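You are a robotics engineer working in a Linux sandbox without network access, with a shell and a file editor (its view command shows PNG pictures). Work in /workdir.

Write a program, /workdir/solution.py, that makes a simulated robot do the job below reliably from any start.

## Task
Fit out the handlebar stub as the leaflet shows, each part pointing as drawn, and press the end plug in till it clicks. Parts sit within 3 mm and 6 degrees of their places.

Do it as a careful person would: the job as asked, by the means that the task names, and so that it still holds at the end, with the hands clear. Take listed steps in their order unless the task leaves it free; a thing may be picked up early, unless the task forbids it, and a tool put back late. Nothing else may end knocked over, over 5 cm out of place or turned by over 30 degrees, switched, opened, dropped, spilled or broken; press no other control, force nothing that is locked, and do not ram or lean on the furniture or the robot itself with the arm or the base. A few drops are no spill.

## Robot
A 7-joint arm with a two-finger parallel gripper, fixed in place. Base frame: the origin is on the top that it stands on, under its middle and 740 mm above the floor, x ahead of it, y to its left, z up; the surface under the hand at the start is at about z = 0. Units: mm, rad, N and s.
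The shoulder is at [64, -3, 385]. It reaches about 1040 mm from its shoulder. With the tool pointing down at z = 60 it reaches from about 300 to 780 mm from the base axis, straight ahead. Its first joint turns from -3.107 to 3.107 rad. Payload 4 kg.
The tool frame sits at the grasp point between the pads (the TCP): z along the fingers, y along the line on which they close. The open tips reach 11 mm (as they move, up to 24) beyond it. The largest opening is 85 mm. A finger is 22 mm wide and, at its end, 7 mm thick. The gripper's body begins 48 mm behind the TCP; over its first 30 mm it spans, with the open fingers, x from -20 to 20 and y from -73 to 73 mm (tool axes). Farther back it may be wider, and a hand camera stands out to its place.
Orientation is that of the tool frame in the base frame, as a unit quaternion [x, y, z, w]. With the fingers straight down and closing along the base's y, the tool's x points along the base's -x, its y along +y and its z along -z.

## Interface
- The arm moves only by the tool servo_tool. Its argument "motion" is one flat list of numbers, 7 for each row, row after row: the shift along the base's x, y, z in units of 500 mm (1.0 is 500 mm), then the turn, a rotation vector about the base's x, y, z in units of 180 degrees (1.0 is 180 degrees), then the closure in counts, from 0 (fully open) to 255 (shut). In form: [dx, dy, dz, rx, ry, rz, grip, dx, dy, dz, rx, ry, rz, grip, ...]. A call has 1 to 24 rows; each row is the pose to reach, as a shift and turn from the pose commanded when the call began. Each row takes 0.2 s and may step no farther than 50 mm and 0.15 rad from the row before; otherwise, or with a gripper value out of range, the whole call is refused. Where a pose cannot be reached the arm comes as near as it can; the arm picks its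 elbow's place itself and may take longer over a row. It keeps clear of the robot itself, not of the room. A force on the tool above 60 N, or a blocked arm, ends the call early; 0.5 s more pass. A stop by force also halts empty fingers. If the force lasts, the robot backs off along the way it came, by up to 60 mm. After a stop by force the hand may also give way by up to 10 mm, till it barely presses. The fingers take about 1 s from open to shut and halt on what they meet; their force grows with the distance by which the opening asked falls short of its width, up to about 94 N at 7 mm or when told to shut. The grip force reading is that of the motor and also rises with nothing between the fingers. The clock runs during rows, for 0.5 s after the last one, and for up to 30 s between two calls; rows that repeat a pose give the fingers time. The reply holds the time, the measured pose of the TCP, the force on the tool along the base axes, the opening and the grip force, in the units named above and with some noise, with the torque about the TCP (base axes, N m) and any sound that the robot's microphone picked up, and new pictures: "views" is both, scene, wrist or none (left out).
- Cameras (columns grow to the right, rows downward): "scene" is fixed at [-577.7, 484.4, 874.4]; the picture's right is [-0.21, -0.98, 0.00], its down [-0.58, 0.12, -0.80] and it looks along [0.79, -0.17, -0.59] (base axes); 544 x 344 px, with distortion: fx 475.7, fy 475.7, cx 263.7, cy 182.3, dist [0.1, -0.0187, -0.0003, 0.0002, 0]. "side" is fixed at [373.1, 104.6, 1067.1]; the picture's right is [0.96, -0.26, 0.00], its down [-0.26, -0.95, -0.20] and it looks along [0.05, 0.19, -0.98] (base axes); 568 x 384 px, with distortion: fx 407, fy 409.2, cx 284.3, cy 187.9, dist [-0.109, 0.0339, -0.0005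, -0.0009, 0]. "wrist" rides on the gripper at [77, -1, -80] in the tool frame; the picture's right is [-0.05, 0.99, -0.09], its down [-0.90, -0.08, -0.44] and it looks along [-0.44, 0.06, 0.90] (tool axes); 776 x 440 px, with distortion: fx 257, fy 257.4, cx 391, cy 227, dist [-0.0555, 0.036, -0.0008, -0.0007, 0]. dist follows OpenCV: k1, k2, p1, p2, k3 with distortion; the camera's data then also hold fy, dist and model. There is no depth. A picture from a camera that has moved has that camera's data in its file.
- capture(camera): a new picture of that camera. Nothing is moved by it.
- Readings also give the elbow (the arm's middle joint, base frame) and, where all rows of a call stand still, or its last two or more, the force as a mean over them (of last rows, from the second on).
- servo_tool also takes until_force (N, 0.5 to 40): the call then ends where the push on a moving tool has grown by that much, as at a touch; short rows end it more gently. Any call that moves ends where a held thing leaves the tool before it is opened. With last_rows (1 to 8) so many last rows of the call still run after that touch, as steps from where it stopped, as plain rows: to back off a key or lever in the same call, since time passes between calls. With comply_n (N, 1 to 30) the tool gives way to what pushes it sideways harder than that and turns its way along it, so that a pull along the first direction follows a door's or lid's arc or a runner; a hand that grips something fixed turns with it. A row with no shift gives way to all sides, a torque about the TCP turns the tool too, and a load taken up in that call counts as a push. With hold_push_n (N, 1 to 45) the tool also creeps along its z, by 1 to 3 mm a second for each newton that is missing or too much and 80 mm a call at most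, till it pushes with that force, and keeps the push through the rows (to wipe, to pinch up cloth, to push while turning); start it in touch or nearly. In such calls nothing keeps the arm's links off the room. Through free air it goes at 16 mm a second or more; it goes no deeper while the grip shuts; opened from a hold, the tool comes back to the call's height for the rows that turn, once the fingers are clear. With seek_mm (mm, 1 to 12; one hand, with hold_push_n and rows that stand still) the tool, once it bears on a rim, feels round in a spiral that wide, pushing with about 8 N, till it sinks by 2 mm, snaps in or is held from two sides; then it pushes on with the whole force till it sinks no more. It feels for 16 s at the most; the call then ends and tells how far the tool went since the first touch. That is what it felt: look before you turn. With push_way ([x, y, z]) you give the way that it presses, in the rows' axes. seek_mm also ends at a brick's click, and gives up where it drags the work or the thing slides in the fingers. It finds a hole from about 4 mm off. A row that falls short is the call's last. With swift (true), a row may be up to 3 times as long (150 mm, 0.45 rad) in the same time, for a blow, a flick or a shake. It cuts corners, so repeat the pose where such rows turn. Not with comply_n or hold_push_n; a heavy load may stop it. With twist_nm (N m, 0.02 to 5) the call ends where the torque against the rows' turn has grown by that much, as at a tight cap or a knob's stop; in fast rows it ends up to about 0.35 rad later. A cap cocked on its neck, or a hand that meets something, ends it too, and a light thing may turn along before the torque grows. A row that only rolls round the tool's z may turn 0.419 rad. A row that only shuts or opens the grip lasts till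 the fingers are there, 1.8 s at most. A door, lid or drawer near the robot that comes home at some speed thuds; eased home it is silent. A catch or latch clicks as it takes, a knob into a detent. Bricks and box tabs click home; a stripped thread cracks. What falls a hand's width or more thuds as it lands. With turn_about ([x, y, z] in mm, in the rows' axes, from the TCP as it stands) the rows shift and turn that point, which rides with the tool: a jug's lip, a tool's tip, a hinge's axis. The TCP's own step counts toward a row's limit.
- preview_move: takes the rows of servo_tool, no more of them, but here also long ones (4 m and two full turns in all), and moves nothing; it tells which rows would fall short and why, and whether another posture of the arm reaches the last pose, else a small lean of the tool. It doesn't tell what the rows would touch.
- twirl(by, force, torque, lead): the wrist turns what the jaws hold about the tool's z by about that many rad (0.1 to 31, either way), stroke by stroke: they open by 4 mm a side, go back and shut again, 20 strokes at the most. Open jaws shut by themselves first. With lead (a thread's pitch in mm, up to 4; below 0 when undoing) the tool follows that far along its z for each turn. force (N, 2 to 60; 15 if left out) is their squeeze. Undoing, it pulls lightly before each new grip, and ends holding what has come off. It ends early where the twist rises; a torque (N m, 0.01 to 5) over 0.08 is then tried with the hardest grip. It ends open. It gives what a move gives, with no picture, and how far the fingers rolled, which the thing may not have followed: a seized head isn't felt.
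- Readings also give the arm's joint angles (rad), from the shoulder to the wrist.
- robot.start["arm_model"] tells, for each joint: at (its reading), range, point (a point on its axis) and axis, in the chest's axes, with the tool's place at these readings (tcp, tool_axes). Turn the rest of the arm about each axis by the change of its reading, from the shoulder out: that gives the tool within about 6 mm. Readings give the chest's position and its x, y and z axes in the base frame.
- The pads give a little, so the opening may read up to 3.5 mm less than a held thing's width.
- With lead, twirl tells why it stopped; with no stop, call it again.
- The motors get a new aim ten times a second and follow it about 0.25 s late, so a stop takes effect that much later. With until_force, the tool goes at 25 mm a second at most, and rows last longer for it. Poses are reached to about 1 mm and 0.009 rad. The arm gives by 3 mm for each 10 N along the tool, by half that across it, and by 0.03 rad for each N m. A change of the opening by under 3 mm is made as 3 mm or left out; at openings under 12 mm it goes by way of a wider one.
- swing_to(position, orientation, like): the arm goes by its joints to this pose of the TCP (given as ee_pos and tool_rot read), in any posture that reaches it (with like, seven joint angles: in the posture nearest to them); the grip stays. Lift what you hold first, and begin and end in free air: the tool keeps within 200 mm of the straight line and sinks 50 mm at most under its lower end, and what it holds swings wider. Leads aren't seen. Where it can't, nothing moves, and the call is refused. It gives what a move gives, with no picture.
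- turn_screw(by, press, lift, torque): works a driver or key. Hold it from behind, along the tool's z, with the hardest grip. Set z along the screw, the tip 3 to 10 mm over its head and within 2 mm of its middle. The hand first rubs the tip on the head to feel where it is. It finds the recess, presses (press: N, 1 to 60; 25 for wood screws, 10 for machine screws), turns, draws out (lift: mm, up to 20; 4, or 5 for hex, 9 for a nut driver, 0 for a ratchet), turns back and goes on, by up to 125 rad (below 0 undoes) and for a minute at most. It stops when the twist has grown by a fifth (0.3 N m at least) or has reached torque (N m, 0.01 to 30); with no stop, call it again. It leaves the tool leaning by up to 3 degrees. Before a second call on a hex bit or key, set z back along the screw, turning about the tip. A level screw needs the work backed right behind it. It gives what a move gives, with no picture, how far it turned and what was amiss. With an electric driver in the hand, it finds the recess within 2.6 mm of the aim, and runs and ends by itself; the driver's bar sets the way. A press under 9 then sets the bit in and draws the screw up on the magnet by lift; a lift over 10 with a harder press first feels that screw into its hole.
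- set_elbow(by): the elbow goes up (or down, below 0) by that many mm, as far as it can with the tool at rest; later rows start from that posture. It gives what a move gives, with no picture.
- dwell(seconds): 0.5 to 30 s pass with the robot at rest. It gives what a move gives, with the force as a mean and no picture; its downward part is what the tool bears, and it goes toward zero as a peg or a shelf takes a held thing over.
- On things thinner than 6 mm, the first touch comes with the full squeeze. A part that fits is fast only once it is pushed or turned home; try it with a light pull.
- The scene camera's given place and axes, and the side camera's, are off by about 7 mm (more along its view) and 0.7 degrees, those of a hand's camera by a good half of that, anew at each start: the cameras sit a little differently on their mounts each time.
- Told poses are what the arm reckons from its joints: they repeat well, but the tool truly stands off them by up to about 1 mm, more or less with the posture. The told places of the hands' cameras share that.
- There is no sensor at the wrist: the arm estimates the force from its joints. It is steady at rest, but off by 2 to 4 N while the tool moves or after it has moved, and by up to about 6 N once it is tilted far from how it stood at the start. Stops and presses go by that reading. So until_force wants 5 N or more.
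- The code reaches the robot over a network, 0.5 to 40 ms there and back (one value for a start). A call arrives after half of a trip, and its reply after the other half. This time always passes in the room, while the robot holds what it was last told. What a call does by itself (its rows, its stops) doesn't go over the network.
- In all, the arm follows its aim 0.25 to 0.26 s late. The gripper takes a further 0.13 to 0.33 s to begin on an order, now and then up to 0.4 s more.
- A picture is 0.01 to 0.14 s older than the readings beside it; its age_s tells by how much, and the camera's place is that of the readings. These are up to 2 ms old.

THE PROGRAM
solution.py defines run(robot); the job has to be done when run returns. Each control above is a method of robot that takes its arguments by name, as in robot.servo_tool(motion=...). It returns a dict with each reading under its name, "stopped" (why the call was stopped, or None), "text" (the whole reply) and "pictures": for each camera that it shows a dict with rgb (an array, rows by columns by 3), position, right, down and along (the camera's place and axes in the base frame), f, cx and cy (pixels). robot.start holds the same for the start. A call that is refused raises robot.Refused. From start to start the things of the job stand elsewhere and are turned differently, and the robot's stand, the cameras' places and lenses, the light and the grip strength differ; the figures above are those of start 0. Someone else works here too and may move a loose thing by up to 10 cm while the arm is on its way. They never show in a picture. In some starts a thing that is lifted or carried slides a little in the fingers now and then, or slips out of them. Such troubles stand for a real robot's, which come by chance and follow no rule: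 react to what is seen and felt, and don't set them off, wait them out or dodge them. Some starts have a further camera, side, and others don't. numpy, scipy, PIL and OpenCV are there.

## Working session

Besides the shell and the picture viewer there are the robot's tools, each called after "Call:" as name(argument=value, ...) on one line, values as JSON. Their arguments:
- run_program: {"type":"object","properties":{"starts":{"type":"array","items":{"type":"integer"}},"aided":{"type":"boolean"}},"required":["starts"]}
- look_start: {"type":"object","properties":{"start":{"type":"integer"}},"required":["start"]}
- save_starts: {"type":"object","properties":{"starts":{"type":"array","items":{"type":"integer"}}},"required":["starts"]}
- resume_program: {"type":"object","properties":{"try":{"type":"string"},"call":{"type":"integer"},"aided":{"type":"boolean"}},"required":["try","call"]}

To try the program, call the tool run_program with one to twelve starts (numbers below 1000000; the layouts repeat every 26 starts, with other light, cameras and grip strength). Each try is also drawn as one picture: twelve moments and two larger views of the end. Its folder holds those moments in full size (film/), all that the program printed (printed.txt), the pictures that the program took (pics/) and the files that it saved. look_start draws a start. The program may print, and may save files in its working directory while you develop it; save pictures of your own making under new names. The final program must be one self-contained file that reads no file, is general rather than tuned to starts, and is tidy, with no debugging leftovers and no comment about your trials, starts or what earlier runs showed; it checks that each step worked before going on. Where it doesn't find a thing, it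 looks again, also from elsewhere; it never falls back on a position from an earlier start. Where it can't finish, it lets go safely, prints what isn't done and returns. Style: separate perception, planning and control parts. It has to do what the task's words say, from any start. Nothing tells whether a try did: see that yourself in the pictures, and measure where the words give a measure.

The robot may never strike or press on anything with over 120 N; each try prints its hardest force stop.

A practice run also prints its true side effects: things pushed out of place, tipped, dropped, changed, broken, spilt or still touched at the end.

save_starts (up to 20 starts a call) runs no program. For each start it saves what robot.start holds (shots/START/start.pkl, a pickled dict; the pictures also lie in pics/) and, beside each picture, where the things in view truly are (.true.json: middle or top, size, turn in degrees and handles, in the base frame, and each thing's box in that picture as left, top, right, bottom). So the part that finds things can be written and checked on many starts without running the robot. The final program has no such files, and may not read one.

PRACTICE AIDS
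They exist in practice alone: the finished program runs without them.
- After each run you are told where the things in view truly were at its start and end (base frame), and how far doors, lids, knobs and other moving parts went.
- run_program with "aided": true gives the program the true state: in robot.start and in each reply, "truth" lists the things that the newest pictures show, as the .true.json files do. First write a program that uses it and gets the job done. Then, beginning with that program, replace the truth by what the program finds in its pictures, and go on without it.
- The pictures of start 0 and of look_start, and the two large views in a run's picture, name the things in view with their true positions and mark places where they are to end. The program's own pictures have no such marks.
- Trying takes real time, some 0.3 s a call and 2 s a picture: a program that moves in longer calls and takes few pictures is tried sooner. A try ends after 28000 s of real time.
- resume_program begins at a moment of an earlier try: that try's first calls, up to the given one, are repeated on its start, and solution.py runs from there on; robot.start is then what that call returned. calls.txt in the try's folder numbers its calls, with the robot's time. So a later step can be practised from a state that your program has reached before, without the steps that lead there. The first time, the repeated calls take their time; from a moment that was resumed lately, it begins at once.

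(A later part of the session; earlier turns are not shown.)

```bash
cd /workdir && ls && wc -l src/*.py && grep -n "grasp.width + 4" src/*.py && cat build.sh
```

```text
build.sh
dev
pics
runs
shots
solution.py
src
start0
v
   452 src/a_geometry.py
   237 src/b_models.py
   231 src/c_vision.py
   159 src/d_find.py
    46 src/e_relief.py
   247 src/f_scene.py
   607 src/h_plan.py
   147 src/m_control.py
   497 src/p_job.py
    69 src/z_debug.py
  2692 total
src/h_plan.py:374:            if strain <= 1 and (grasp.by_wall or self.clearance([tool, tool], grasp.width + 4, body) > 0):
#!/bin/bash
cd /workdir; cat src/[a-z]_*.py > dev/sol.py; cat src/[a-y]_*.py > dev/final.py
if [ "$1" = final ]; then cp dev/final.py solution.py; else cp dev/sol.py solution.py; fi
```

```bash
cd /workdir && cat src/h_plan.py
```

```text
# =============================================================================
# Planning
# =============================================================================

def tool_turn(yaw, lean=0.0):
    """The tool pointing down with its camera toward yaw; a lean lowers the camera."""
    return turn(Z * yaw) @ turn(Y * lean) @ np.diag([1.0, -1.0, -1.0])


class Kinematics:
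    """The arm's postures with the elbow up."""

    def __init__(self, start):
        model = start["arm_model"]
        chest = Pose(np.transpose(start["chest axes"]), start["chest position"])
        self.known = np.array(model["at"])
        self.limits = np.array(model["range"])
        self.pivots, self.axes = chest(model["point"]), unit(model["axis"]) @ chest.R.T
        self.tool = chest @ Pose(Rotation.from_matrix(model["tool_axes"]).as_matrix().T, model["tcp"])
        self.stretched, pivots, axes = self.forward(np.zeros(7))
        self.senses = np.sign(axes[:, 1] + axes[:, 2])
        self.shoulder = np.append(pivots[0, :2], pivots[1, 2])
        self.sideways = pivots[5, 1] - pivots[0, 1]
        self.upper, self.fore, self.hand = np.diff([*pivots[1::2, 2], self.stretched.p[2]])
        self.spans = (abs(self.upper + self.fore * np.exp(1j * (self.limits[3, 1] - 0.04))),
                      self.upper + self.fore - 11)

    def forward(self, joints):
        """The tool's pose, and each joint's pivot and axis."""
        moved, pivots, axes = Pose(), [], []
        for pivot, axis, angle in zip(self.pivots, self.axes, joints - self.known):
            pivots.append(moved(pivot))
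            axes.append(moved.R @ axis)
            moved = moved @ Pose().turned(turn(axis * angle), pivot)
        return moved @ self.tool, np.array(pivots), np.array(axes)

    def wrist(self, tool):
        """The wrist's place from the shoulder."""
        return tool((0, 0, -self.hand)) - self.shoulder

    def reaches(self, tool):
        wrist = self.wrist(tool)
        return np.hypot(*wrist[:2]) > 150 and self.spans[0] < np.linalg.norm(wrist) < self.spans[1]

    def drawn_in(self, tool):
        """The tool's pose, drawn toward the robot as far as it takes to reach it."""
        wrist = self.wrist(tool)
        excess = np.hypot(*wrist[:2]) - np.sqrt((self.spans[1] - 1) ** 2 - wrist[2] ** 2)
        return tool.shifted(-max(excess, 0) * heading(bearing(wrist)))

    def posture(self, tool, near=None):
        """Joint angles for a pose in reach, continuing those of a pose nearby."""
        wrist = self.wrist(tool)
        radius = np.hypot(*wrist[:2])
        out = np.sqrt(radius ** 2 - self.sideways ** 2)
        waist = bearing(wrist) - np.arcsin(self.sideways / radius)
        elbow = np.arccos(np.clip((out ** 2 + wrist[2] ** 2 - self.upper ** 2 - self.fore ** 2)
                                  / (2 * self.upper * self.fore), -1, 1))
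        lift = np.arctan2(out, wrist[2]) - np.arctan2(
            self.fore * np.sin(elbow), self.upper + self.fore * np.cos(elbow))
        rest = (turn(Z * waist) @ turn(Y * (lift + elbow))).T @ tool.R @ self.stretched.R.T
        joints = self.senses * [waist, lift, 0, elbow, np.arctan2(rest[1, 2], rest[0, 2]),
                                angle_between(rest[:, 2], Z), np.arctan2(rest[2, 1], -rest[2, 0])]
        near = np.zeros(7) if near is None else near
        if abs(wrap(joints[4] - near[4])) > np.pi / 2 + abs(joints[5]):
            joints[4:] = joints[4] + np.pi, -joints[5], joints[6] + np.pi
        return near + wrap(joints - near)

    def line(self, joints, start, end):
        """Poses of the tool on a straight line, rolling the way that the joints allow."""
        first, last, poses = self.posture(start, joints), self.posture(end), []
        for share in np.linspace(0, 1, 2 + int(start.distance(end, 0) / 15 + np.abs(last - first).max() * 10)):
            between, rolled = start.toward(end, share), self.forward(first + share * (last - first))[0].R
            along = unit(start.R[:, 2] + share * (end.R[:, 2] - start.R[:, 2]))
            poses.append(Pose(turn_onto(rolled[:, 2], along) @ rolled, between.p))
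        return poses

    def legs(self, joints, tool):
        """Poses and postures that lead from the joints to the tool's pose without sinking."""
        start = self.forward(joints)[0]
        low, high = (self.limits + (0.02, -0.02)).T
        end, legs = np.clip(self.posture(tool), low, high), []
        for share in np.linspace(0, 1, 2 + int(np.abs(end - joints).max()))[1:-1]:
            posture = joints + share * (end - joints)
            pose = self.forward(posture)[0]
            tilt = angle_between(pose.R[2], start.R[2] + share * (tool.R[2] - start.R[2]))
            height = start.toward(tool, share).p[2] + 80 * tilt
            raised = self.posture(self.drawn_in(pose.shifted((height - pose.p[2]) * Z)), posture)
            raised[5] = min(raised[5], high[5] - 0.15)
            legs.append((self.forward(raised)[0], posture))
        return legs + [(tool, end)]

    def strain(self, joints):
        """Grows from 0 as joints come near their ends and the upper arm near the robot's
        mast; over 1 the other joints can't make up for it."""
        upper_arm = np.linspace(self.shoulder, self.forward(joints)[1][3], 20)[:, :2]
        crowding = max(0, 140 - np.linalg.norm(upper_arm - MAST, axis=1).min()) / 60
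        joints = joints.copy()
        if abs(joints[5]) < 0.25:
            joints[4], joints[6] = 0, joints[4] + joints[6]
        room = np.minimum(joints - self.limits[:, 0], self.limits[:, 1] - joints)
        return crowding + max(0, 0.7 - 2 * room[[4, 6]].min(), 1.2 - 6 * room[[0, 1, 5]].min())


# Looks at a place: the camera's side (degrees from the far one), how far out and how high.
FIRST_LOOKS = ((150, 100, 400), (90, 60, 400))
SURVEY = ((150, 160, 345), (120, 15, 300), (90, 160, 345), (30, 160, 345), (0, 15, 300),
          (-30, 160, 345), (-90, 160, 345), (-120, 15, 300), (-150, 160, 345))
SEARCH = ((135, 70, 330), (45, 70, 330), (-45, 70, 330), (-135, 70, 330))
INSPECTION = ((150, 80, 305), (30, 80, 305), (-90, 80, 305))
STRAIGHT_DOWN = ((90, 0, 305), (-90, 0, 305), (0, 0, 305))


def viewpoints(kinematics, place, looks):
    """The tool's poses for those of the looks that the arm can take."""
    poses = []
    for side, out, height in looks:
        yaw = bearing(place - kinematics.shoulder) + side * DEG
        tool = Pose(tool_turn(yaw, -out / 16 * DEG), place + out * heading(yaw) + height * Z)
        poses.append(kinematics.drawn_in(tool))
    return [p for p in poses if kinematics.reaches(p) and kinematics.strain(kinematics.posture(p)) < 1]


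LEANS = range(-55, 46, 5)


@dataclass(frozen=True, eq=False)
class Grasp:
    """The tool's pose in a part's frame. Grasps of one family mount a part alike."""

    tool: Pose
    width: float
    cost: float = 0.0
    family: tuple = ()
    by_wall: bool = False

    @property
    def spot(self):
        return self.tool(PAD_MIDDLE.p)


def pinching_pose(centre, width, depth, yaw, lean, spot=0):
    """The tool's pose with the centre at a spot of the pads' breadth at its height."""
    side, slope = (1 if lean >= 0 else -1), max(np.tan(abs(lean)), 1e-6)
    far = max(-depth / slope, depth * slope - PAD_WIDTH / np.cos(lean))
    corner = centre - depth * Z - side * np.interp(spot, (-1, 1), (far, depth * slope)) * heading(yaw)
    rotation = tool_turn(yaw, lean)
    return Pose(rotation, corner - rotation @ (side * PAD_WIDTH / 2, 0, finger_reach(width)))


@lru_cache(16)
def grasps_of(kind, scale):
    """All grasps of an upright part, the best first."""
    found = [Grasp(pinching_pose(np.multiply(p.centre, scale), p.width * scale,
                                 (p.depth + 1.5) * scale - 1.5, yaw * DEG, lean * DEG, spot),
                   p.width * scale, p.cost + abs(lean - p.lean) / (50 if lean > 0 else 35) + abs(spot),
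                   (p, lean, 0 if kind.round else yaw, spot))
             for p in kind.pinches for yaw in p.yaws for lean in LEANS for spot in p.spots]
    return sorted(found, key=lambda grasp: grasp.cost)


@lru_cache(16)
def wall_grasps(kind, scale):
    """All grasps of an upright sleeve with the corner of one pad in its bore, the best first."""
    chord, found = 14 * scale, []
    inner, outer = np.sqrt((BORE * scale) ** 2 - chord ** 2 / 4), kind.shape.solids[0].radius * scale
    for lean, side, yaw in lattice((45, 35, 25, -25, -35, -45), (-90, 90), ALL_YAWS).reshape(-1, 3):
        centre = kind.height * scale * Z + (inner + outer) / 2 * heading(yaw + side * DEG)
        tool = pinching_pose(centre, outer - inner, chord * np.sin(2 * abs(lean) * DEG) / 2, yaw, lean * DEG)
        found.append(Grasp(tool, outer - inner, (45 - abs(lean)) / 40 + (lean < 0), (lean, side), True))
    return sorted(found, key=lambda grasp: grasp.cost)


def fallen_grasps(kind, body):
    """All grasps of a part that lies on another face."""
    up, floor, found = body.pose.R[2], body.bottom, []
    waists = [waist for solid in kind.shape.solids for waist in solid.waists(up)]
    for i, (centre, across, width) in enumerate([*waists, *kind.spans]):
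        if abs(across @ up) < 0.3 and 8 < width < 60:
            cost = np.linalg.norm(centre - kind.shape.middle) / 40 if i < len(waists) else -1
            cost += 2 * (abs(across @ up) > 0.15)
            centre, width = body.point(centre), width * body.scale
            for side, lean, spot in lattice((-90, 90), LEANS, (0, -0.5, 0.5)).reshape(-1, 3):
                tool = body.pose.inverse() @ pinching_pose(
                    centre, width, min(centre[2] - floor - 0.8, 8),
                    bearing(body.pose.R @ across) + side * DEG, lean * DEG, spot)
                if kind.reversible and tool.R[2, 2] > 0:
                    tool = kind.reversal(body.scale) @ tool
                found.append(Grasp(tool, width, cost + abs(lean) / 100 + abs(spot), (*centre, side, spot)))
    return found


def rough_grasps(body):
    """Grasps from all sides that are good enough to draw a body over the top, the best first."""
    floor, found = body.bottom, []
    for centre in [body.point(solid.ball[0]) for solid in body.shape.solids if solid.ball[1] > 12]:
        for spot, lean, yaw in lattice((0, -0.7, 0.7), LEANS[::2], ALL_YAWS).reshape(-1, 3):
            tool = pinching_pose(centre, 30, min(centre[2] - floor - 0.8, 8), yaw, lean * DEG, spot)
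            x, y, z = tool.local(body.skin).T
            between = y[(np.abs(x) < PAD_WIDTH / 2 + 1) & (z < finger_reach(30) + 1)]
            width = np.ptp(between) if len(between) else 0
            if 8 < width < 65:
                tool = tool @ Pose(p=(between.min() + width / 2) * Y)
                found.append(Grasp(body.pose.inverse() @ tool, width,
                                   max(0, width - 33) / 8 + abs(lean) / 60 + 2 * abs(spot)))
    return sorted(found, key=lambda grasp: grasp.cost)


@dataclass(frozen=True)
class Release:
    """How a part is let go over the origin of a level top, and how it then comes to lie."""

    held: Pose
    lying: Pose
    cost: float


def best_release(kind, scale, grasp, hand):
    """The release that leaves a part most nearly upright after the shortest fall."""
    shape, away, best = kind.shape, -grasp.tool.R[:, 2], None
    middle, axis = shape.middle * scale, unit(np.cross(away, Z))
    pieces = [(middle - grasp.tool(piece.corners), distance) for spare in (0, 9)
              for piece, distance in hand.pieces(round(grasp.width + spare))]
    for tilt in np.arange(0, angle_between(away, Z) + DEG, 5 * DEG):
        held = turn(axis * tilt)
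        height = max(shape.standing_height(held[2]) * scale + 0.3,
                     *[(arms @ held[2]).max() + distance for arms, distance in pieces])
        fall = height - shape.standing_height(held[2]) * scale
        if best is None or best.cost > 0.3 + fall / 4:
            rest = max((shape.settled(*turn(axis * (tilt + doubt))[2].round(2)) for doubt in (0, 10 * DEG)),
                       key=kind.tilt) if tilt else Z
            rest = Z if rest[2] > 0.99 else rest
            low = shape.standing_height(rest) * scale + 0.3
            best = cheapest([best, Release(
                Pose(held, height * Z) @ Pose(p=-middle),
                Pose(turn_onto(held @ rest, Z) @ held, low * Z) @ Pose(p=-middle),
                0.3 * (tilt > 0) + fall / 4 + (height - low) / 12 + 4 * kind.tilt(rest))])
    return best


@dataclass(eq=False)
class Access:
    """A way for the hand to a body: poses from the grasp up to where the arm may swing."""

    body: Body
    grasp: Grasp
    opening: float
    poses: list
    cost: float
    blockers: list

    def at_height(self, height):
        x, y, z = np.transpose([pose.p for pose in self.poses])
        return Pose(self.poses[0].R, (np.interp(height, z, x), np.interp(height, z, y), height))

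    def stretch(self, start, end):
        """The poses on the way from one height of the tool to another."""
        passed = [pose for pose in self.poses if (pose.p[2] - start) * (pose.p[2] - end) < 0]
        return passed[::-1 if end < start else 1] + [self.at_height(end)]

    def in_grasp(self, grasp):
        return replace(self, grasp=grasp, body=self.body.at(self.poses[0] @ grasp.tool.inverse()))

    def ending_at(self, tool):
        return replace(self, poses=[tool.shifted(pose.p - self.poses[0].p) for pose in self.poses])

    def passing(self, tool):
        return self.ending_at(tool.shifted(self.poses[0].p - self.at_height(tool.p[2]).p))


Purpose = Enum("Purpose", "MOUNT SHIFT DRAG STRAIGHTEN")


@dataclass
class Move:
    """Which part to take next, how to take it and how to put it on the stub or the top."""

    purpose: Purpose
    part: Part
    picking: Access
    placing: Access

    @property
    def cost(self):
        return self.picking.cost + self.placing.cost


def cheapest(options):
    return min(filter(None, options), key=lambda option: option.cost, default=None)


HEADROOM = 22


class Planner:
    """Chooses grasps and ways for the hand in the scene as it stands. A tight planner
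    keeps no margin from the things that aren't modelled, and would rather mount a part
    in an awkward grasp than clear another out of the way."""

    BLOCKED = 4.0

    def __init__(self, scene, hand, kinematics, shunned=(), tight=False):
        self.scene, self.hand, self.kinematics, self.shunned = scene, hand, kinematics, shunned
        margin = ndimage.minimum_filter if tight else ndimage.maximum_filter
        self.heights = margin(scene.relief.heights(scene.bodies()), 3)
        self.scale, self.swing_level = scene.stub.scale, scene.tube_top[2] + 70
        self.clearing_cost, self.reserved, self.known_sites = self.BLOCKED if tight else 1.8, [], {}

    def way_up(self, tool, body, straight, aside):
        """Poses from the tool's up to the swing level, or None if some are out of reach."""
        poses = [tool] + ([tool.shifted(aside + 50 * Z)] if aside.any() else [])
< truncated lines 314-364 >
...tool
        if not self.kinematics.reaches(tool) or any(tool.distance(p, 100) < 40 for p in self.shunned):
            return None
        straight = self.scene.tube_top[2] + 30 - body.bottom if on_stub else 60
        asides = [0 * Z]
        if tool.R[2, 2] > -0.97 and (aslant or not on_stub):
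            asides.append(-50 * heading(bearing(tool.R[:, 2])))
        for aside in asides[::-1] if aslant else asides:
            poses = self.way_up(tool, body, straight, aside)
            strain = self.arm_strain(Pose(tool.R, p) for p in np.linspace(poses[-1].p, tool.p, 4)) if poses else 2
            if strain <= 1 and (grasp.by_wall or self.clearance([tool, tool], grasp.width + 4, body) > 0):
                found = None
                for spare in (9,) if on_stub or grasp.by_wall else (18, 9):
                    option = Access(body, grasp, grasp.width + spare, poses,
                                    strain + 0.3 * aside.any() + 0.2 * (spare < 18), [])
                    found = cheapest([found, self.checked(option, part, on_stub)])
                    if found and found.cost < option.cost + 0.2 and not found.blockers:
                        break
                if found:
                    return found
        return None

    def checked(self, access, part, on_stub):
        """The access with the cost of tight places and of loose parts in its way, or None."""
        poses, opening, body = access.poses, access.opening, access.body
        if (not self.over_relief(poses, opening)
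                or not access.grasp.by_wall and self.clearance(poses, opening, body) < 0):
            return None
        tightest, blockers = 20, []
        for fixed in [self.scene.stub, *[p.body for p in self.scene.stack if p is not part], ROBOT_STAND]:
            room = self.clearance(poses, opening, fixed, None if on_stub else body)
            if room < (0 if on_stub else 2):
                return None
            tightest = tightest if on_stub else min(tightest, room)
        for other in self.scene.loose:
            if other is not part:
                room = self.clearance(poses, opening, other.body, body)
                if room < 2.5 or (on_stub and body.distance(other.body.skin).min() < 3):
                    blockers.append(other)
                else:
                    tightest = min(tightest, room)
        clearing = len(blockers) * (self.clearing_cost if on_stub else self.BLOCKED)
        return replace(access, blockers=blockers, cost=access.cost + max(0, 10 - tightest) / 15 + clearing)

    def low_route(self, part, grasp, joints, source, goal):
        """Poses that carry a part from one way to another no higher than the things round
        it call for, or None."""
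        kinematics, relief, held = self.kinematics, self.scene.relief, part.body.at(grasp.tool.inverse())
        heights = np.maximum(self.heights, self.scene.level)
        for body in self.scene.bodies(part) + [ROBOT_STAND]:
            np.maximum.at(heights, relief.index(body.skin), body.skin[:, 2])
        heights = ndimage.maximum_filter(heights, 5) + HEADROOM
        skin = np.vstack([held.skin] + [shape.skin(10) for shape, _ in self.hand.pieces(round(grasp.width))])
        line = kinematics.line(joints, *(way.at_height(way.poses[0].p[2] + 50) for way in (source, goal)))
        places = np.array([pose.p for pose in line])
        lifts = [max(0, (heights[relief.index(points)] - points[:, 2]).max()) for points in (p(skin) for p in line)]
        needs = np.minimum(places[:, 2] + lifts, max(source.poses[-1].p[2], goal.poses[-1].p[2]))
        levels = [needs[np.hypot(*(places - place).T[:2]) < 70].max() for place in places]
        route = [kinematics.drawn_in(pose.shifted((min(max(levels[:i + 1]), max(levels[i:])) - pose.p[2]) * Z))
                 for i, pose in enumerate(line)]
        sound = all(kinematics.reaches(a) and np.hypot(*(a.p - b.p)[:2]) < 25 for a, b in zip(route, line))
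        return route if sound and self.arm_strain(route, joints) <= 1 else None

    def picking(self, part, grasp):
        """The best way to a loose part, the grasp's own cost included."""
        body = part.body
        poses = [body.pose] + [body.pose @ part.kind.reversal(body.scale)] * part.kind.reversible
        way = cheapest(self.access(part, body.at(pose), grasp) for pose in poses
                       if (pose.R @ grasp.tool.R)[2, 2] < -0.4)
        return way and replace(way, cost=way.cost + grasp.cost)

    def mounting(self, part, grasp, yaws=None):
        """The best way to bring a part down the stub. Where the hand has no room, the
        part slides the last bit."""
        seat, best = self.scene.seat(part), None
        for slide, cost in part.kind.slides:
            for yaw in yaws or (ALL_YAWS if part.kind.round else [0]):
                if best is None or best.cost > cost + 0.25:
                    body = seat.at(seat.pose @ Pose(turn(Z * yaw), slide * Z))
                    found = self.access(part, body, grasp, on_stub=True)
                    best = cheapest([best, found and replace(found, cost=found.cost + cost)])
        return best

    def mountings(self, part):
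        """The ways to mount a part in its better grasps, the best first. A soft one is
        taken by its wall and across by turns, till it goes on."""
        ways, found = {}, []
        grasps = wall_grasps if part.kind.soft and part.misfits % 2 == 0 else grasps_of
        for grasp in grasps(part.kind, self.scale):
            if all(grasp.cost < way.grasp.cost + way.cost + 0.5 for way in found):
                if grasp.family not in ways:
                    ways[grasp.family] = self.mounting(part, grasp)
                if ways[grasp.family]:
                    found.append(ways[grasp.family].in_grasp(grasp))
        return sorted(found, key=lambda way: way.grasp.cost + way.cost)

    def release(self, part, grasp):
        return best_release(part.kind, self.scale, grasp, self.hand)

    def righting_grasps(self, part, body):
        """The grasps of a fallen part, first those in which it can best be stood up.
        Spots at which that has been tried before come later."""
        def cost(grasp):
            tries = sum(np.linalg.norm(grasp.spot - other.spot) < 15 for other in part.tried)
            return grasp.cost + self.release(part, grasp).cost + tries

        return sorted((replace(grasp, cost=cost(grasp)) for grasp in fallen_grasps(part.kind, body)),
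                      key=lambda grasp: grasp.cost)

    def handiness(self, part):
        """How free and easy to reach each place on the top is; 0 where there is no room."""
        scene, relief = self.scene, self.scene.relief
        free = np.isinf(self.heights)
        for body in scene.bodies(part) + [*map(scene.seat, scene.parts), ROBOT_STAND, *self.reserved]:
            free[relief.index(body.skin)] = False
        radius = np.linalg.norm((relief.places - self.kinematics.shoulder)[..., :2], axis=2)
        room = relief.depth_in(free & relief.nearby)
        return (200 + np.minimum(room, 110 + room / 5) - np.abs(radius - 510) / 4) * (room > 35)

    def roomy_places(self, part):
        """Places on the top for a part, the handiest first, and one near where it is."""
        places, score = self.scene.relief.places, self.handiness(part)
        peaks = (score == ndimage.maximum_filter(score, 11)) & (score > 0)
        near = (score - np.linalg.norm(places - part.body.middle, axis=2)).argmax()
        found = [*places[peaks][np.argsort(-score[peaks])[:5]], places.reshape(-1, 3)[near]]
        return [(x, y, self.scene.level) for x, y, _ in found]

    def sites(self, part, lying):
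        """Level frames on the top for a part that will lie so, each with the cost of
        taking it from there as the next move needs, the best first."""
        body, wanted, found = part.body.at(lying), {}, []
        upright = part.kind.stands(lying)
        for grasp in ([way.grasp for way in self.mountings(part)] if upright
                      else self.righting_grasps(part, body)):
            wanted.setdefault(grasp.family, grasp)
        for rank, place in enumerate(self.roomy_places(part)):
            frames = [Pose(turn(Z * yaw), place) for yaw in ALL_YAWS[::2]]
            ways = [cheapest(self.access(part, body.at(frame @ lying), grasp)
                             for grasp in list(wanted.values())[:3]) for frame in frames]
            ways = [cheapest(ways)] * len(ways) if part.kind.round and upright else ways
            found += [((way.cost if way else self.BLOCKED) + rank / 10, frame)
                      for way, frame in zip(ways, frames)]
        return sorted(found, key=lambda option: option[0])

    def track_is_free(self, part, picking, end):
        """Whether a part that was taken so can go just over the top to the tool's end pose."""
        kinematics, relief, start = self.kinematics, self.scene.relief, picking.poses[0]
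        joints, width = kinematics.posture(start, kinematics.posture(picking.poses[-1])), picking.grasp.width
        for i, share in enumerate(np.linspace(0, 1, 2 + int(start.distance(end, 100) / 15))[1:]):
            tool = start.toward(end, share)
            body, joints = part.body.at(tool @ picking.grasp.tool.inverse()), kinematics.posture(tool, joints)
            if (not kinematics.reaches(tool) or kinematics.strain(joints) > 0.7
                    or not self.over_relief([tool], width)
                    or i > 1 and np.isfinite(self.heights[relief.index(body.skin)]).any()
                    or any(self.clearance([tool, tool], width, other, body) < min(2 * i, 5)
                           for other in self.scene.bodies(part) + [ROBOT_STAND])):
                return False
        return True

    def setting_down(self, part, grasp, drawn_from=None):
        """The best way to put a held part on the top, or None. A part that is drawn from
        where it was taken needs a free track."""
        release, best = self.release(part, grasp), None
        key = (part, *release.lying.R.round(1).ravel())
        if key not in self.known_sites:
            self.known_sites[key] = self.sites(part, release.lying)
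        for cost, frame in self.known_sites[key]:
            body = part.body.at(frame @ release.held)
            if cost < (best.cost if best else 2 if drawn_from else np.inf) and body.distance_moved(part.body) > 25:
                way = self.access(part, body, grasp, aslant=not part.kind.stands(release.held))
                if way and not way.blockers and (not drawn_from or self.track_is_free(part, drawn_from, way.poses[0])):
                    best = cheapest([best, replace(way, cost=way.cost + cost)])
        return best

    def shifting(self, part, waiting=()):
        """A move that brings a part to a better place or stands it up, or first shifts
        one that is in its way."""
        pickings = []
        for grasp in (grasps_of(part.kind, self.scale) if part.upright
                      else self.righting_grasps(part, part.body)):
            if sum(way.cost < grasp.cost + 0.2 for way in pickings) < 6:
                way = self.picking(part, grasp)
                if way and not set(way.blockers) & set(waiting):
                    pickings.append(way)
        pickings.sort(key=lambda way: way.cost)
        free, best = [way for way in pickings if not way.blockers][:8], None
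        for purpose in [Purpose.DRAG] * bool(part.upright) + [Purpose.SHIFT]:
            moves = (Move(purpose, part, way, self.setting_down(part, way.grasp, purpose is Purpose.DRAG and way))
                     for way in free)
            best = best or cheapest(move for move in moves if move.placing)
        for blocker in dict.fromkeys(p for way in pickings for p in way.blockers):
            best = best or self.shifting(blocker, (*waiting, part))
        return best or self.dragging(part)

    def dragging(self, part):
        """A move that draws a part out of a spot where it can't be taken, or None."""
        body = part.body
        shifts = np.array([0 * Z] + [far * heading(yaw) for far in (60, 120) for yaw in ALL_YAWS[::2]])
        scores = self.handiness(part)[self.scene.relief.index(body.middle + shifts)]
        shifts = [shifts[i] for i in np.argsort(-scores) if scores[i] > scores[0] + 10]
        for picking in (self.access(part, body, grasp) for grasp in rough_grasps(body) if shifts):
            for shift in shifts if picking and not picking.blockers else ():
                placing = self.access(part, body.at(body.pose.shifted(shift)), picking.grasp)
                if placing and not placing.blockers and self.track_is_free(part, picking, placing.poses[0]):
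                    return Move(Purpose.DRAG, part, picking, placing)
        return None

    def straightening(self, part):
        """A move that turns a fitted part toward its seat and brings it down, or None.
        One that is down already is best taken far from the tube."""
        scene, down = self.scene, self.scene.is_down(part)
        yaw = scene.yaw_on_stub(part.body)
        yaw -= 0 if part.kind.round else np.clip(yaw, -40 * DEG, 40 * DEG)
        turned = part.body.at(scene.seat(part).pose @ Pose(turn(Z * yaw)))
        for grasp in sorted(grasps_of(part.kind, self.scale),
                            key=lambda grasp: grasp.cost - down * np.hypot(*grasp.spot[:2]) / 10):
            picking = self.access(part, part.body, grasp, on_stub=True, aslant=down)
            if picking and all(self.clearance([picking.poses[0]] * 2, grasp.width, other.body) > -1
                               for other in scene.stack if other is not part):
                placing = (self.access(part, turned, grasp, on_stub=True, aslant=True) if down
                           else self.mounting(part, grasp, [yaw]))
                if placing and not picking.blockers + placing.blockers:
                    return Move(Purpose.STRAIGHTEN, part, picking, placing)
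        return None

    def next_move(self, parts):
        """The move that brings one of these like parts nearer to being fitted, or None."""
        placings, best = self.mountings(parts[0]), None
        if not placings:
            return None
        if placings[0].blockers:
            self.reserved = [Body(self.hand.wrist, placings[0].poses[0])]
        for move in filter(None, map(self.shifting, placings[0].blockers + self.scene.overhung_by(parts[0]))):
            return move
        for placing in placings:
            for part in parts:
                promising = not best or placing.grasp.cost + placing.cost < best.cost
                if part.upright and promising and not placing.blockers:
                    picking = self.picking(part, placing.grasp)
                    if picking and not picking.blockers:
                        best = cheapest([best, Move(Purpose.MOUNT, part, picking, placing)])
        for part in parts:
            best = best or self.shifting(part)
        return best
```

```bash
cd /workdir && cat src/p_job.py
```

```text
# =============================================================================
# The job
# =============================================================================

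MOST_STEPS = 24
MOST_IMPASSES = 3
MOST_CORRECTIONS = 5
MOST_OFFERS = 5

# By how much the fingers fall short of a part's width: as a rule, so that a soft part stays
# round enough for the tube, and where a soft part isn't felt at that.
FIRM_SQUEEZES, FIRM_FORCE = (7, 11), 40
LIGHT_SQUEEZES = (3.6, 3.0, 4.2, 2.4)
HARDER_SQUEEZES = (8.5, 13, 18)


@dataclass
class Hold:
    """A part in the fingers, the way by which it was taken, and how often it may still
    be offered to the tube before it is set down and taken anew."""

    part: Part
    grasp: Grasp
    source: Access
    offers: int

    @property
    def squashed(self):
        return self.part.kind.soft and not self.grasp.by_wall


class Job:
    """Fits the parts one after the other, checking each step."""

    def __init__(self, robot):
        self.arm = Arm(robot)
        self.scene = self.hand = None
        self.target = self.way = self.hold = None
        self.stack_checked, self.impasses = True, 0
        self.shunned, self.corrected = [], []
        self.light_squeezes = cycle(LIGHT_SQUEEZES)

    def planner(self, tight=False):
        return Planner(self.scene, self.hand, self.arm.kinematics, self.shunned, tight)

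    # Looking round

    def views_from(self, poses):
        self.arm.spread(OPENINGS[-1])
        views = []
        for pose in poses:
            try:
                self.arm.swing(pose)
                views.append(self.arm.look())
            except Hindered:
                continue
        return views

    def survey(self):
        arm, kinematics = self.arm, self.arm.kinematics
        spots = spot_stub_feet([View(p, Mount()) for p in arm.reading["pictures"].values()])
        ahead = [520 * heading(bearing(arm.pose.p) + a * DEG) for a in (0, -35, 35, -70, 70)]
        for place in [*spots[:3], *ahead]:
            views = self.views_from(viewpoints(kinematics, place, FIRST_LOOKS))
            stub = find_stub(views, place) if views else None
            if stub:
                views = self.views_from(viewpoints(kinematics, stub.pose.p, SURVEY)) or views
                self.scene = Scene(stub, views)
                self.hand = Hand(views[0].hand.pose.inverse() @ views[0].pose)
                return
        raise Setback("the stub wasn't found")

    def look_round(self, place, looks=SEARCH):
        planner = self.planner()
        poses = [pose for pose in viewpoints(self.arm.kinematics, place, looks)
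                 if planner.over_relief([pose.shifted(-40 * Z)], OPENINGS[-1])]
        views = self.views_from(poses)
        if views:
            self.scene.find_missing(views)

    def look_for(self, parts):
        """Looks for what has left its place, and farther round if none of the parts is
        known. Returns those that are."""
        scene = self.scene
        while scene.lost_at:
            place = scene.lost_at.pop()
            if scene.missing:
                self.look_round(place)
        for offset in [0 * Z] + [230 * heading(a * DEG) for a in range(20 * self.impasses, 360, 60)]:
            if not any(part.body for part in parts):
                self.look_round(scene.stub.pose.p + offset, SEARCH if offset.any() else SURVEY)
        if not any(part.body for part in parts):
            raise Impasse("it wasn't found")
        return [part for part in parts if part.body]

    def check_stack(self):
        place = self.scene.stub.pose.p + self.scene.stack[-1].kind.height / 2 * Z
        views = self.views_from(viewpoints(self.arm.kinematics, place, INSPECTION))
        if not views:
            raise Setback("the stub couldn't be looked at")
        self.scene.check_stack(views)
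        self.stack_checked = True

    # Moving along a planned way

    def enter(self, way):
        self.withdraw()
        self.target = way.poses[0]
        self.arm.swing(way.poses[-1])
        self.way = way

    def carry_to(self, way):
        """Enters a way with the held part, by a low route if there is one: it can't fall far from there."""
        arm, hold, source = self.arm, self.hold, self.way
        route = source and self.planner().low_route(hold.part, hold.grasp, arm.joints, source, way)
        if route and arm.reach(source.stretch(arm.height, route[0].p[2]) + route, 15):
            self.target, self.way = way.poses[0], way
        else:
            self.enter(way)

    def stretch_to(self, rise):
        poses = self.way.poses
        return self.way.stretch(self.arm.height, min(poses[0].p[2] + rise, poses[-1].p[2]))

    def sink_to(self, height, force=10, step=4):
        """Goes straight down. Tells whether it ended early at a touch."""
        return self.arm.feel([self.arm.aim.shifted((height - self.arm.aim.p[2]) * Z)], force, step)

    def withdraw(self):
        if self.way:
            way = self.way.passing(self.arm.pose)
            *poses, top = way.stretch(self.arm.height, way.poses[-1].p[2])
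            self.arm.reach([*poses, self.arm.kinematics.drawn_in(top)], 15)
            if self.arm.height < top.p[2] - 15:
                raise Hindered("the hand didn't come clear")
            self.way = None

    # Taking, carrying and letting go

    def approach(self, part, way):
        """Brings the open fingers round a part, looking at it on the way down. Returns the last view."""
        arm, scene, views, missing = self.arm, self.scene, [], self.scene.missing
        part.body = way.body
        play = ON_STUB if part in scene.stack else STANDING if part.upright else LYING
        self.enter(way)
        arm.spread(way.opening)
        for rise in (200, 100, 40, 0):
            if rise >= 100 and play is not ON_STUB:
                arm.move(self.stretch_to(rise))
            elif arm.feel(self.stretch_to(rise)) and arm.height > self.way.poses[0].p[2] + 2.5:
                raise Hindered("the hand met something on its way down")
            view, before = arm.look(), part.body
            if rise >= 100:
                scene.watch(view)
            if part.body and not scene.follow(part, [view], play, earlier=views) and play is not ON_STUB:
                part.missed_at += (part.body.middle,)
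                scene.forget(part)
            if scene.missing != missing or part.body.distance_moved(way.body) > 7:
                raise Setback("things aren't where they were")
            views = [view] if part.body.distance_moved(before) > 3 else [*views, view]
            self.way = way.ending_at(part.body.pose @ way.grasp.tool)
        if arm.pose.distance(self.way.poses[0], 0) > (0.7 if way.grasp.by_wall else 2):
            arm.feel(self.way.poses[:1])
        return view

    def close_on(self, move):
        """Grips the part as hard as suits it. Tells whether it is held."""
        grasp = move.picking.grasp
        if not move.part.kind.soft or grasp.by_wall:
            return self.arm.grip(grasp.width, FIRM_SQUEEZES, FIRM_FORCE)
        first = next(self.light_squeezes) if move.purpose is Purpose.MOUNT else FIRM_SQUEEZES[0]
        return self.arm.grip(grasp.width, (first, *HARDER_SQUEEZES))

    def take(self, move):
        arm, part, way = self.arm, move.part, move.picking
        view = self.approach(part, way)
        if not self.close_on(move):
            arm.spread(way.opening)
            if part not in self.scene.stack:
                self.scene.forget(part)
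            raise Hindered("the fingers didn't get hold of it")
        across = arm.pose.R[:, 1]
        centred = part.body.pose.shifted(across * (across @ (arm.pose.p - self.way.poses[0].p)))
        self.hold = Hold(part, replace(way.grasp, tool=centred.inverse() @ arm.pose), way,
                         MOST_OFFERS * (move.purpose is Purpose.MOUNT))
        if way.grasp.by_wall:
            self.confirm_shape(view)

    def confirm_shape(self, before):
        """Lets go of a part that has lost the outline that it had in the view before."""
        part, view = self.hold.part, self.arm.look()
        standing, others = part.body, self.scene.bodies(part)
        self.check_held(view)
        if support(part.body, [view], others) < 0.75 * support(standing, [before], others):
            self.let_go()
            part.body, part.misfits = standing, part.misfits + 1
            raise Setback("it doesn't stay round when it is taken by its wall")

    def track_held(self):
        part = self.hold.part
        part.body = part.body.at(self.arm.pose @ self.hold.grasp.tool.inverse())
        return part

    def check_held(self, view, on_stub=False):
        """Sees how the part sits in the fingers. Tells whether it was made out."""
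        part, grasp, tool = self.track_held(), self.hold.grasp, self.arm.pose
        play = BY_WALL if grasp.by_wall else IN_HAND
        if part.kind is PLUG and self.scene.on_tube(part):
            play = PUSHED
        if self.hold.squashed:
            shape = part.kind.shape.flattened(grasp.tool.R[:, 1], min(1, self.arm.held_width / grasp.width))
            part.body, play = replace(part.body, shape=shape), PUSHED
        seen = (self.scene.follow(part, [view], ON_STUB) if on_stub
                else self.scene.follow(part, [view], play, tool @ PAD_MIDDLE))
        part.body = replace(part.body, shape=part.kind.shape)
        self.hold.grasp = replace(grasp, tool=part.body.pose.inverse() @ tool)
        return seen

    def keep_to(self, way, offset=0):
        """Fits the way to the grasp as it now is, unless that needs a new plan."""
        tool = way.body.pose @ self.hold.grasp.tool
        higher = np.clip(tool.p[2] - way.poses[0].p[2], 0, 30)
        if tool.distance(way.poses[0].shifted(higher * Z), 100) > (13 if way.grasp.by_wall else 7):
            raise Setback("it slid in the fingers")
        self.way = way.ending_at(tool.shifted(offset))

    def let_go(self):
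        part, self.hold = self.track_held(), None
        self.arm.spread(self.way.opening)
        return part

    def touch_down(self, sure):
        """Lowers the held part onto the top and lets it go. Unless it is sure to stand
        where the way leads, it is to be looked for."""
        arm, way, grasp = self.arm, self.way, self.hold.grasp
        early = arm.feel(self.stretch_to(3)) or arm.feel(self.stretch_to(-1), 6, 0.5)
        sure = sure and not (early and arm.height > way.poses[0].p[2] + 3)
        part = self.let_go()
        if sure and part.upright:
            part.body = way.body
        else:
            part.tried += (grasp,)
            self.scene.forget(part)

    def set_down(self, way):
        """Puts the held part on the top by a planned way, else back where it was."""
        self.carry_to(way or self.hold.source)
        sure = way and self.check_held(self.arm.look())
        if sure:
            self.keep_to(way)
        self.arm.move(self.stretch_to(50))
        self.touch_down(sure)

    def drag(self, way):
        """Draws the held part just over the top to where the way leads."""
        arm = self.arm
        self.way, self.target = way, way.poses[0]
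        if arm.feel([arm.aim.shifted(6 * Z), way.poses[0].shifted(6 * Z)], 12, 5):
            raise Hindered("it met something on the top")
        self.touch_down(True)

    # Fitting

    def confirm_hold(self, view):
        if not self.check_held(view):
            self.hold.offers = 0
            raise Setback("it isn't in the fingers as it was taken")

    def line_up(self, way):
        """Holds the part just over the tube. Returns the tool's height as they meet."""
        arm, scene = self.arm, self.scene
        rim = scene.tube_top[2] - way.body.bottom
        self.carry_to(way)
        for gap in (HEADROOM, 5):
            arm.move(self.stretch_to(rim + gap), 12)
            view = arm.look()
            self.confirm_hold(view)
            self.keep_to(way, scene.tube_offset(view))
        arm.move(self.stretch_to(rim + 4), 3)
        return self.way.poses[0].p[2] + rim

    def thread_on(self, rim):
        """Gets the held part onto the tube's end."""
        arm, kind = self.arm, self.hold.part.kind
        self.sink_to(rim - kind.lead - 4, kind.push, 0.8)
        if arm.height > rim - kind.lead - 0.5:
            arm.press(kind.push, 3, seek_mm=4)
        self.confirm_hold(arm.look())

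    def coax_on(self, rim):
        """Wrings a squashed part on the tube's end till the tube opens its bore. That spreads
        the fingers; till then the part slides up between them."""
        arm, hold = self.arm, self.hold
        hold.offers = 0
        self.sink_to(rim - 1, 9, 0.8)
        for _ in range(4):
            opened = arm.opening > hold.grasp.width - 1.6
            arm.wring(self.scene.tube_top, 2.5)
            if opened:
                hold.offers = MOST_OFFERS // 2
                return self.thread_on(arm.height + 2)
        self.confirm_hold(arm.look())

    def uncock(self):
        """Frees a part that jams on the tube: a soft one by setting it upright and wringing
        it, another by raising the side on which it is held."""
        arm, part, top = self.arm, self.hold.part, self.scene.tube_top
        self.check_held(arm.look())
        if part.kind.soft:
            arm.trace([arm.pose.turned(turn_onto(part.body.axis, unit(part.body.axis + 2 * Z)), top)], 3)
            for depth in (5, 7):
                arm.wring(top, depth)
        else:
            hinge = unit(np.cross(arm.pose.p - part.body.pose.p, Z))
            arm.trace([arm.pose.turned(turn(hinge * 2 * DEG), part.body.pose.p)], 3)

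    def lower(self):
        """Brings the held part down the tube and lets it go just over the way's end,
        since a push would turn the loose parts below."""
        arm, way = self.arm, self.way
        for _ in range(4):
            end = max(way.poses[0].p[2], arm.height + way.body.pose.p[2] - self.track_held().body.pose.p[2])
            if arm.height < end + 4 or not self.sink_to(end + 3, 12) or arm.height < end + 20:
                self.leave_on_stub(self.let_go())
                return
            self.uncock()
        self.hold.offers = 0
        raise Setback("it stuck on the tube")

    def leave_on_stub(self, part):
        if part not in self.scene.stack:
            self.scene.stack.append(part)
        part.body, self.stack_checked = self.scene.seat(part), False

    def mount(self, way):
        self.hold.offers -= 1
        part, rim = self.hold.part, self.line_up(way)
        flat = self.hold.squashed and self.arm.opening < self.hold.grasp.width - 1.6
        (self.coax_on if flat else self.thread_on)(rim)
        if not self.scene.on_tube(part) or part.body.axis[2] < np.cos(6 * DEG):
            part.misfits += not self.hold.offers
            raise Setback("it didn't go onto the tube")
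        self.lower()

    def straighten(self, way):
        """Turns the held part round the tube to where the way leads. A plug or a soft part
        that only hung on the tube's end is put on anew."""
        self.check_held(self.arm.look(), on_stub=True)
        start, grasp, kind = self.hold.part.body.pose, self.hold.grasp, self.hold.part.kind
        end = Pose(way.body.pose.R, np.append(way.body.pose.p[:2], start.p[2] + 1))
        self.arm.feel([start.toward(end, share) @ grasp.tool for share in np.linspace(0.2, 1, 5)], 12)
        self.way = way
        if (kind is PLUG or kind.soft) and start.p[2] > self.scene.tube_top[2] - 10:
            self.hold.offers = MOST_OFFERS
            self.mount(way)
        else:
            self.lower()

    def carry_out(self, move):
        if move.purpose is Purpose.STRAIGHTEN:
            self.corrected.append(move.part)
            self.stack_checked = False
        self.take(move)
        {Purpose.MOUNT: self.mount, Purpose.SHIFT: self.set_down, Purpose.DRAG: self.drag,
         Purpose.STRAIGHTEN: self.straighten}[move.purpose](move.placing)

    def deliver(self):
        """Goes on with a part that is still held after a setback."""
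        hold, planner = self.hold, self.planner()
        way = planner.mounting(hold.part, hold.grasp) if hold.offers else None
        if way and not way.blockers:
            self.mount(way)
        else:
            hold.offers = 0
            self.set_down(planner.setting_down(hold.part, hold.grasp))

    def press_plug(self):
        """Presses on the plug's cap with the tips of the shut fingers."""
        arm, plug = self.arm, self.scene.stack[-1]
        above = viewpoints(arm.kinematics, self.scene.stub.pose.p, STRAIGHT_DOWN)[0]
        home = Pose(above.R, self.scene.seat(plug).point(8 * Z) + finger_reach(0) * Z)
        self.enter(Access(plug.body, None, 0, [home, above], 0, []))
        arm.spread(0)
        self.stack_checked = False
        self.sink_to(home.p[2] + 16)
        self.sink_to(home.p[2] - 2, 8, 1)
        for force in (25, 45):
            if not arm.clicked:
                arm.press(force, 8)
        while not arm.clicked and arm.load < 52 and arm.height > home.p[2] - 3 and not arm.reading["stopped"]:
            arm.servo([arm.aim.shifted(-1.5 * Z)] * 2)
        if not arm.clicked:
            raise Impasse("the plug didn't click")

    # The order of things

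    def recover(self):
        """Takes note of a part that has slipped out, and brings the hand up. A part that
        won't come off the tube is left on it."""
        arm, scene = self.arm, self.scene
        if self.hold and self.hold.squashed:
            arm.grip(self.hold.grasp.width, HARDER_SQUEEZES)
        if self.hold and not arm.gripping:
            self.hold.part.misfits += self.hold.grasp.by_wall
            part, self.hold = self.track_held(), None
            if part in scene.stack or part in scene.due and scene.off_tube(part.body) < 8:
                self.leave_on_stub(part)
            else:
                scene.forget(part)
                self.stack_checked = not scene.stack
            if self.way:
                arm.spread(self.way.opening)
        try:
            self.withdraw()
        except Hindered:
            if self.hold and scene.on_tube(self.track_held()):
                self.leave_on_stub(self.let_go())
            raise

    def correction(self):
        """The move that sets the lowest crooked part straight, or None."""
        moves = (self.planner().straightening(part) for part in self.scene.stack
                 if not self.scene.sits_well(part) and self.corrected.count(part) < MOST_CORRECTIONS)
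        return next(filter(None, moves), None)

    def step(self, count):
        """Does the next thing toward having so many parts fitted. Tells whether they are."""
        scene = self.scene
        self.recover()
        if self.hold:
            self.deliver()
            return False
        if not self.stack_checked:
            self.check_stack()
        move = self.correction()
        if not move and len(scene.stack) < count:
            parts = self.look_for(scene.due)
            move = self.planner().next_move(parts) or self.planner(tight=True).next_move(parts)
            if not move:
                self.shunned.clear()
                parts[0].misfits += 1
                scene.forget(parts[0])
                raise Impasse("the hand has no way to it")
        if move:
            self.carry_out(move)
        elif count == len(LEAFLET_ORDER) and not self.arm.clicked:
            self.press_plug()
        else:
            return True
        return False

    def fit(self, count):
        self.shunned, self.impasses, self.arm.heard = [], 0, ""
        for _ in range(MOST_STEPS):
            try:
                if self.step(count):
                    return
            except Setback as setback:
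                print(f"Step {count}, {LEAFLET_ORDER[count - 1].name}: {setback}.")
                if isinstance(setback, Hindered) and self.target:
                    self.shunned.append(self.target)
                self.impasses += isinstance(setback, Impasse)
                if self.impasses == MOST_IMPASSES:
                    break
        raise Setback("too many tries failed")

    def stand_down(self):
        """Puts down what is still held and brings the hand clear."""
        for _ in range(MOST_OFFERS):
            try:
                self.recover()
                if self.hold:
                    self.hold.offers = 0
                    self.deliver()
            except Setback as setback:
                print(f"Letting go: {setback}.")

    def run(self):
        done = 0
        try:
            self.survey()
            while done < len(LEAFLET_ORDER):
                self.fit(done + 1)
                done += 1
        except Setback as setback:
            print(f"Stopped: {setback}.")
            self.stand_down()
        faults = [f"the {part.kind.name} doesn't seem to sit as drawn"
                  for part in (self.scene.stack[:done] if done else []) if not self.scene.sits_well(part)]
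        faults += [f"the {kind.name} isn't fitted" for kind in LEAFLET_ORDER[done:]]
        print(f"Not done: {'; '.join(faults)}." if faults else "All parts are fitted and the plug has clicked.")


def run(robot):
    Job(robot).run()
```

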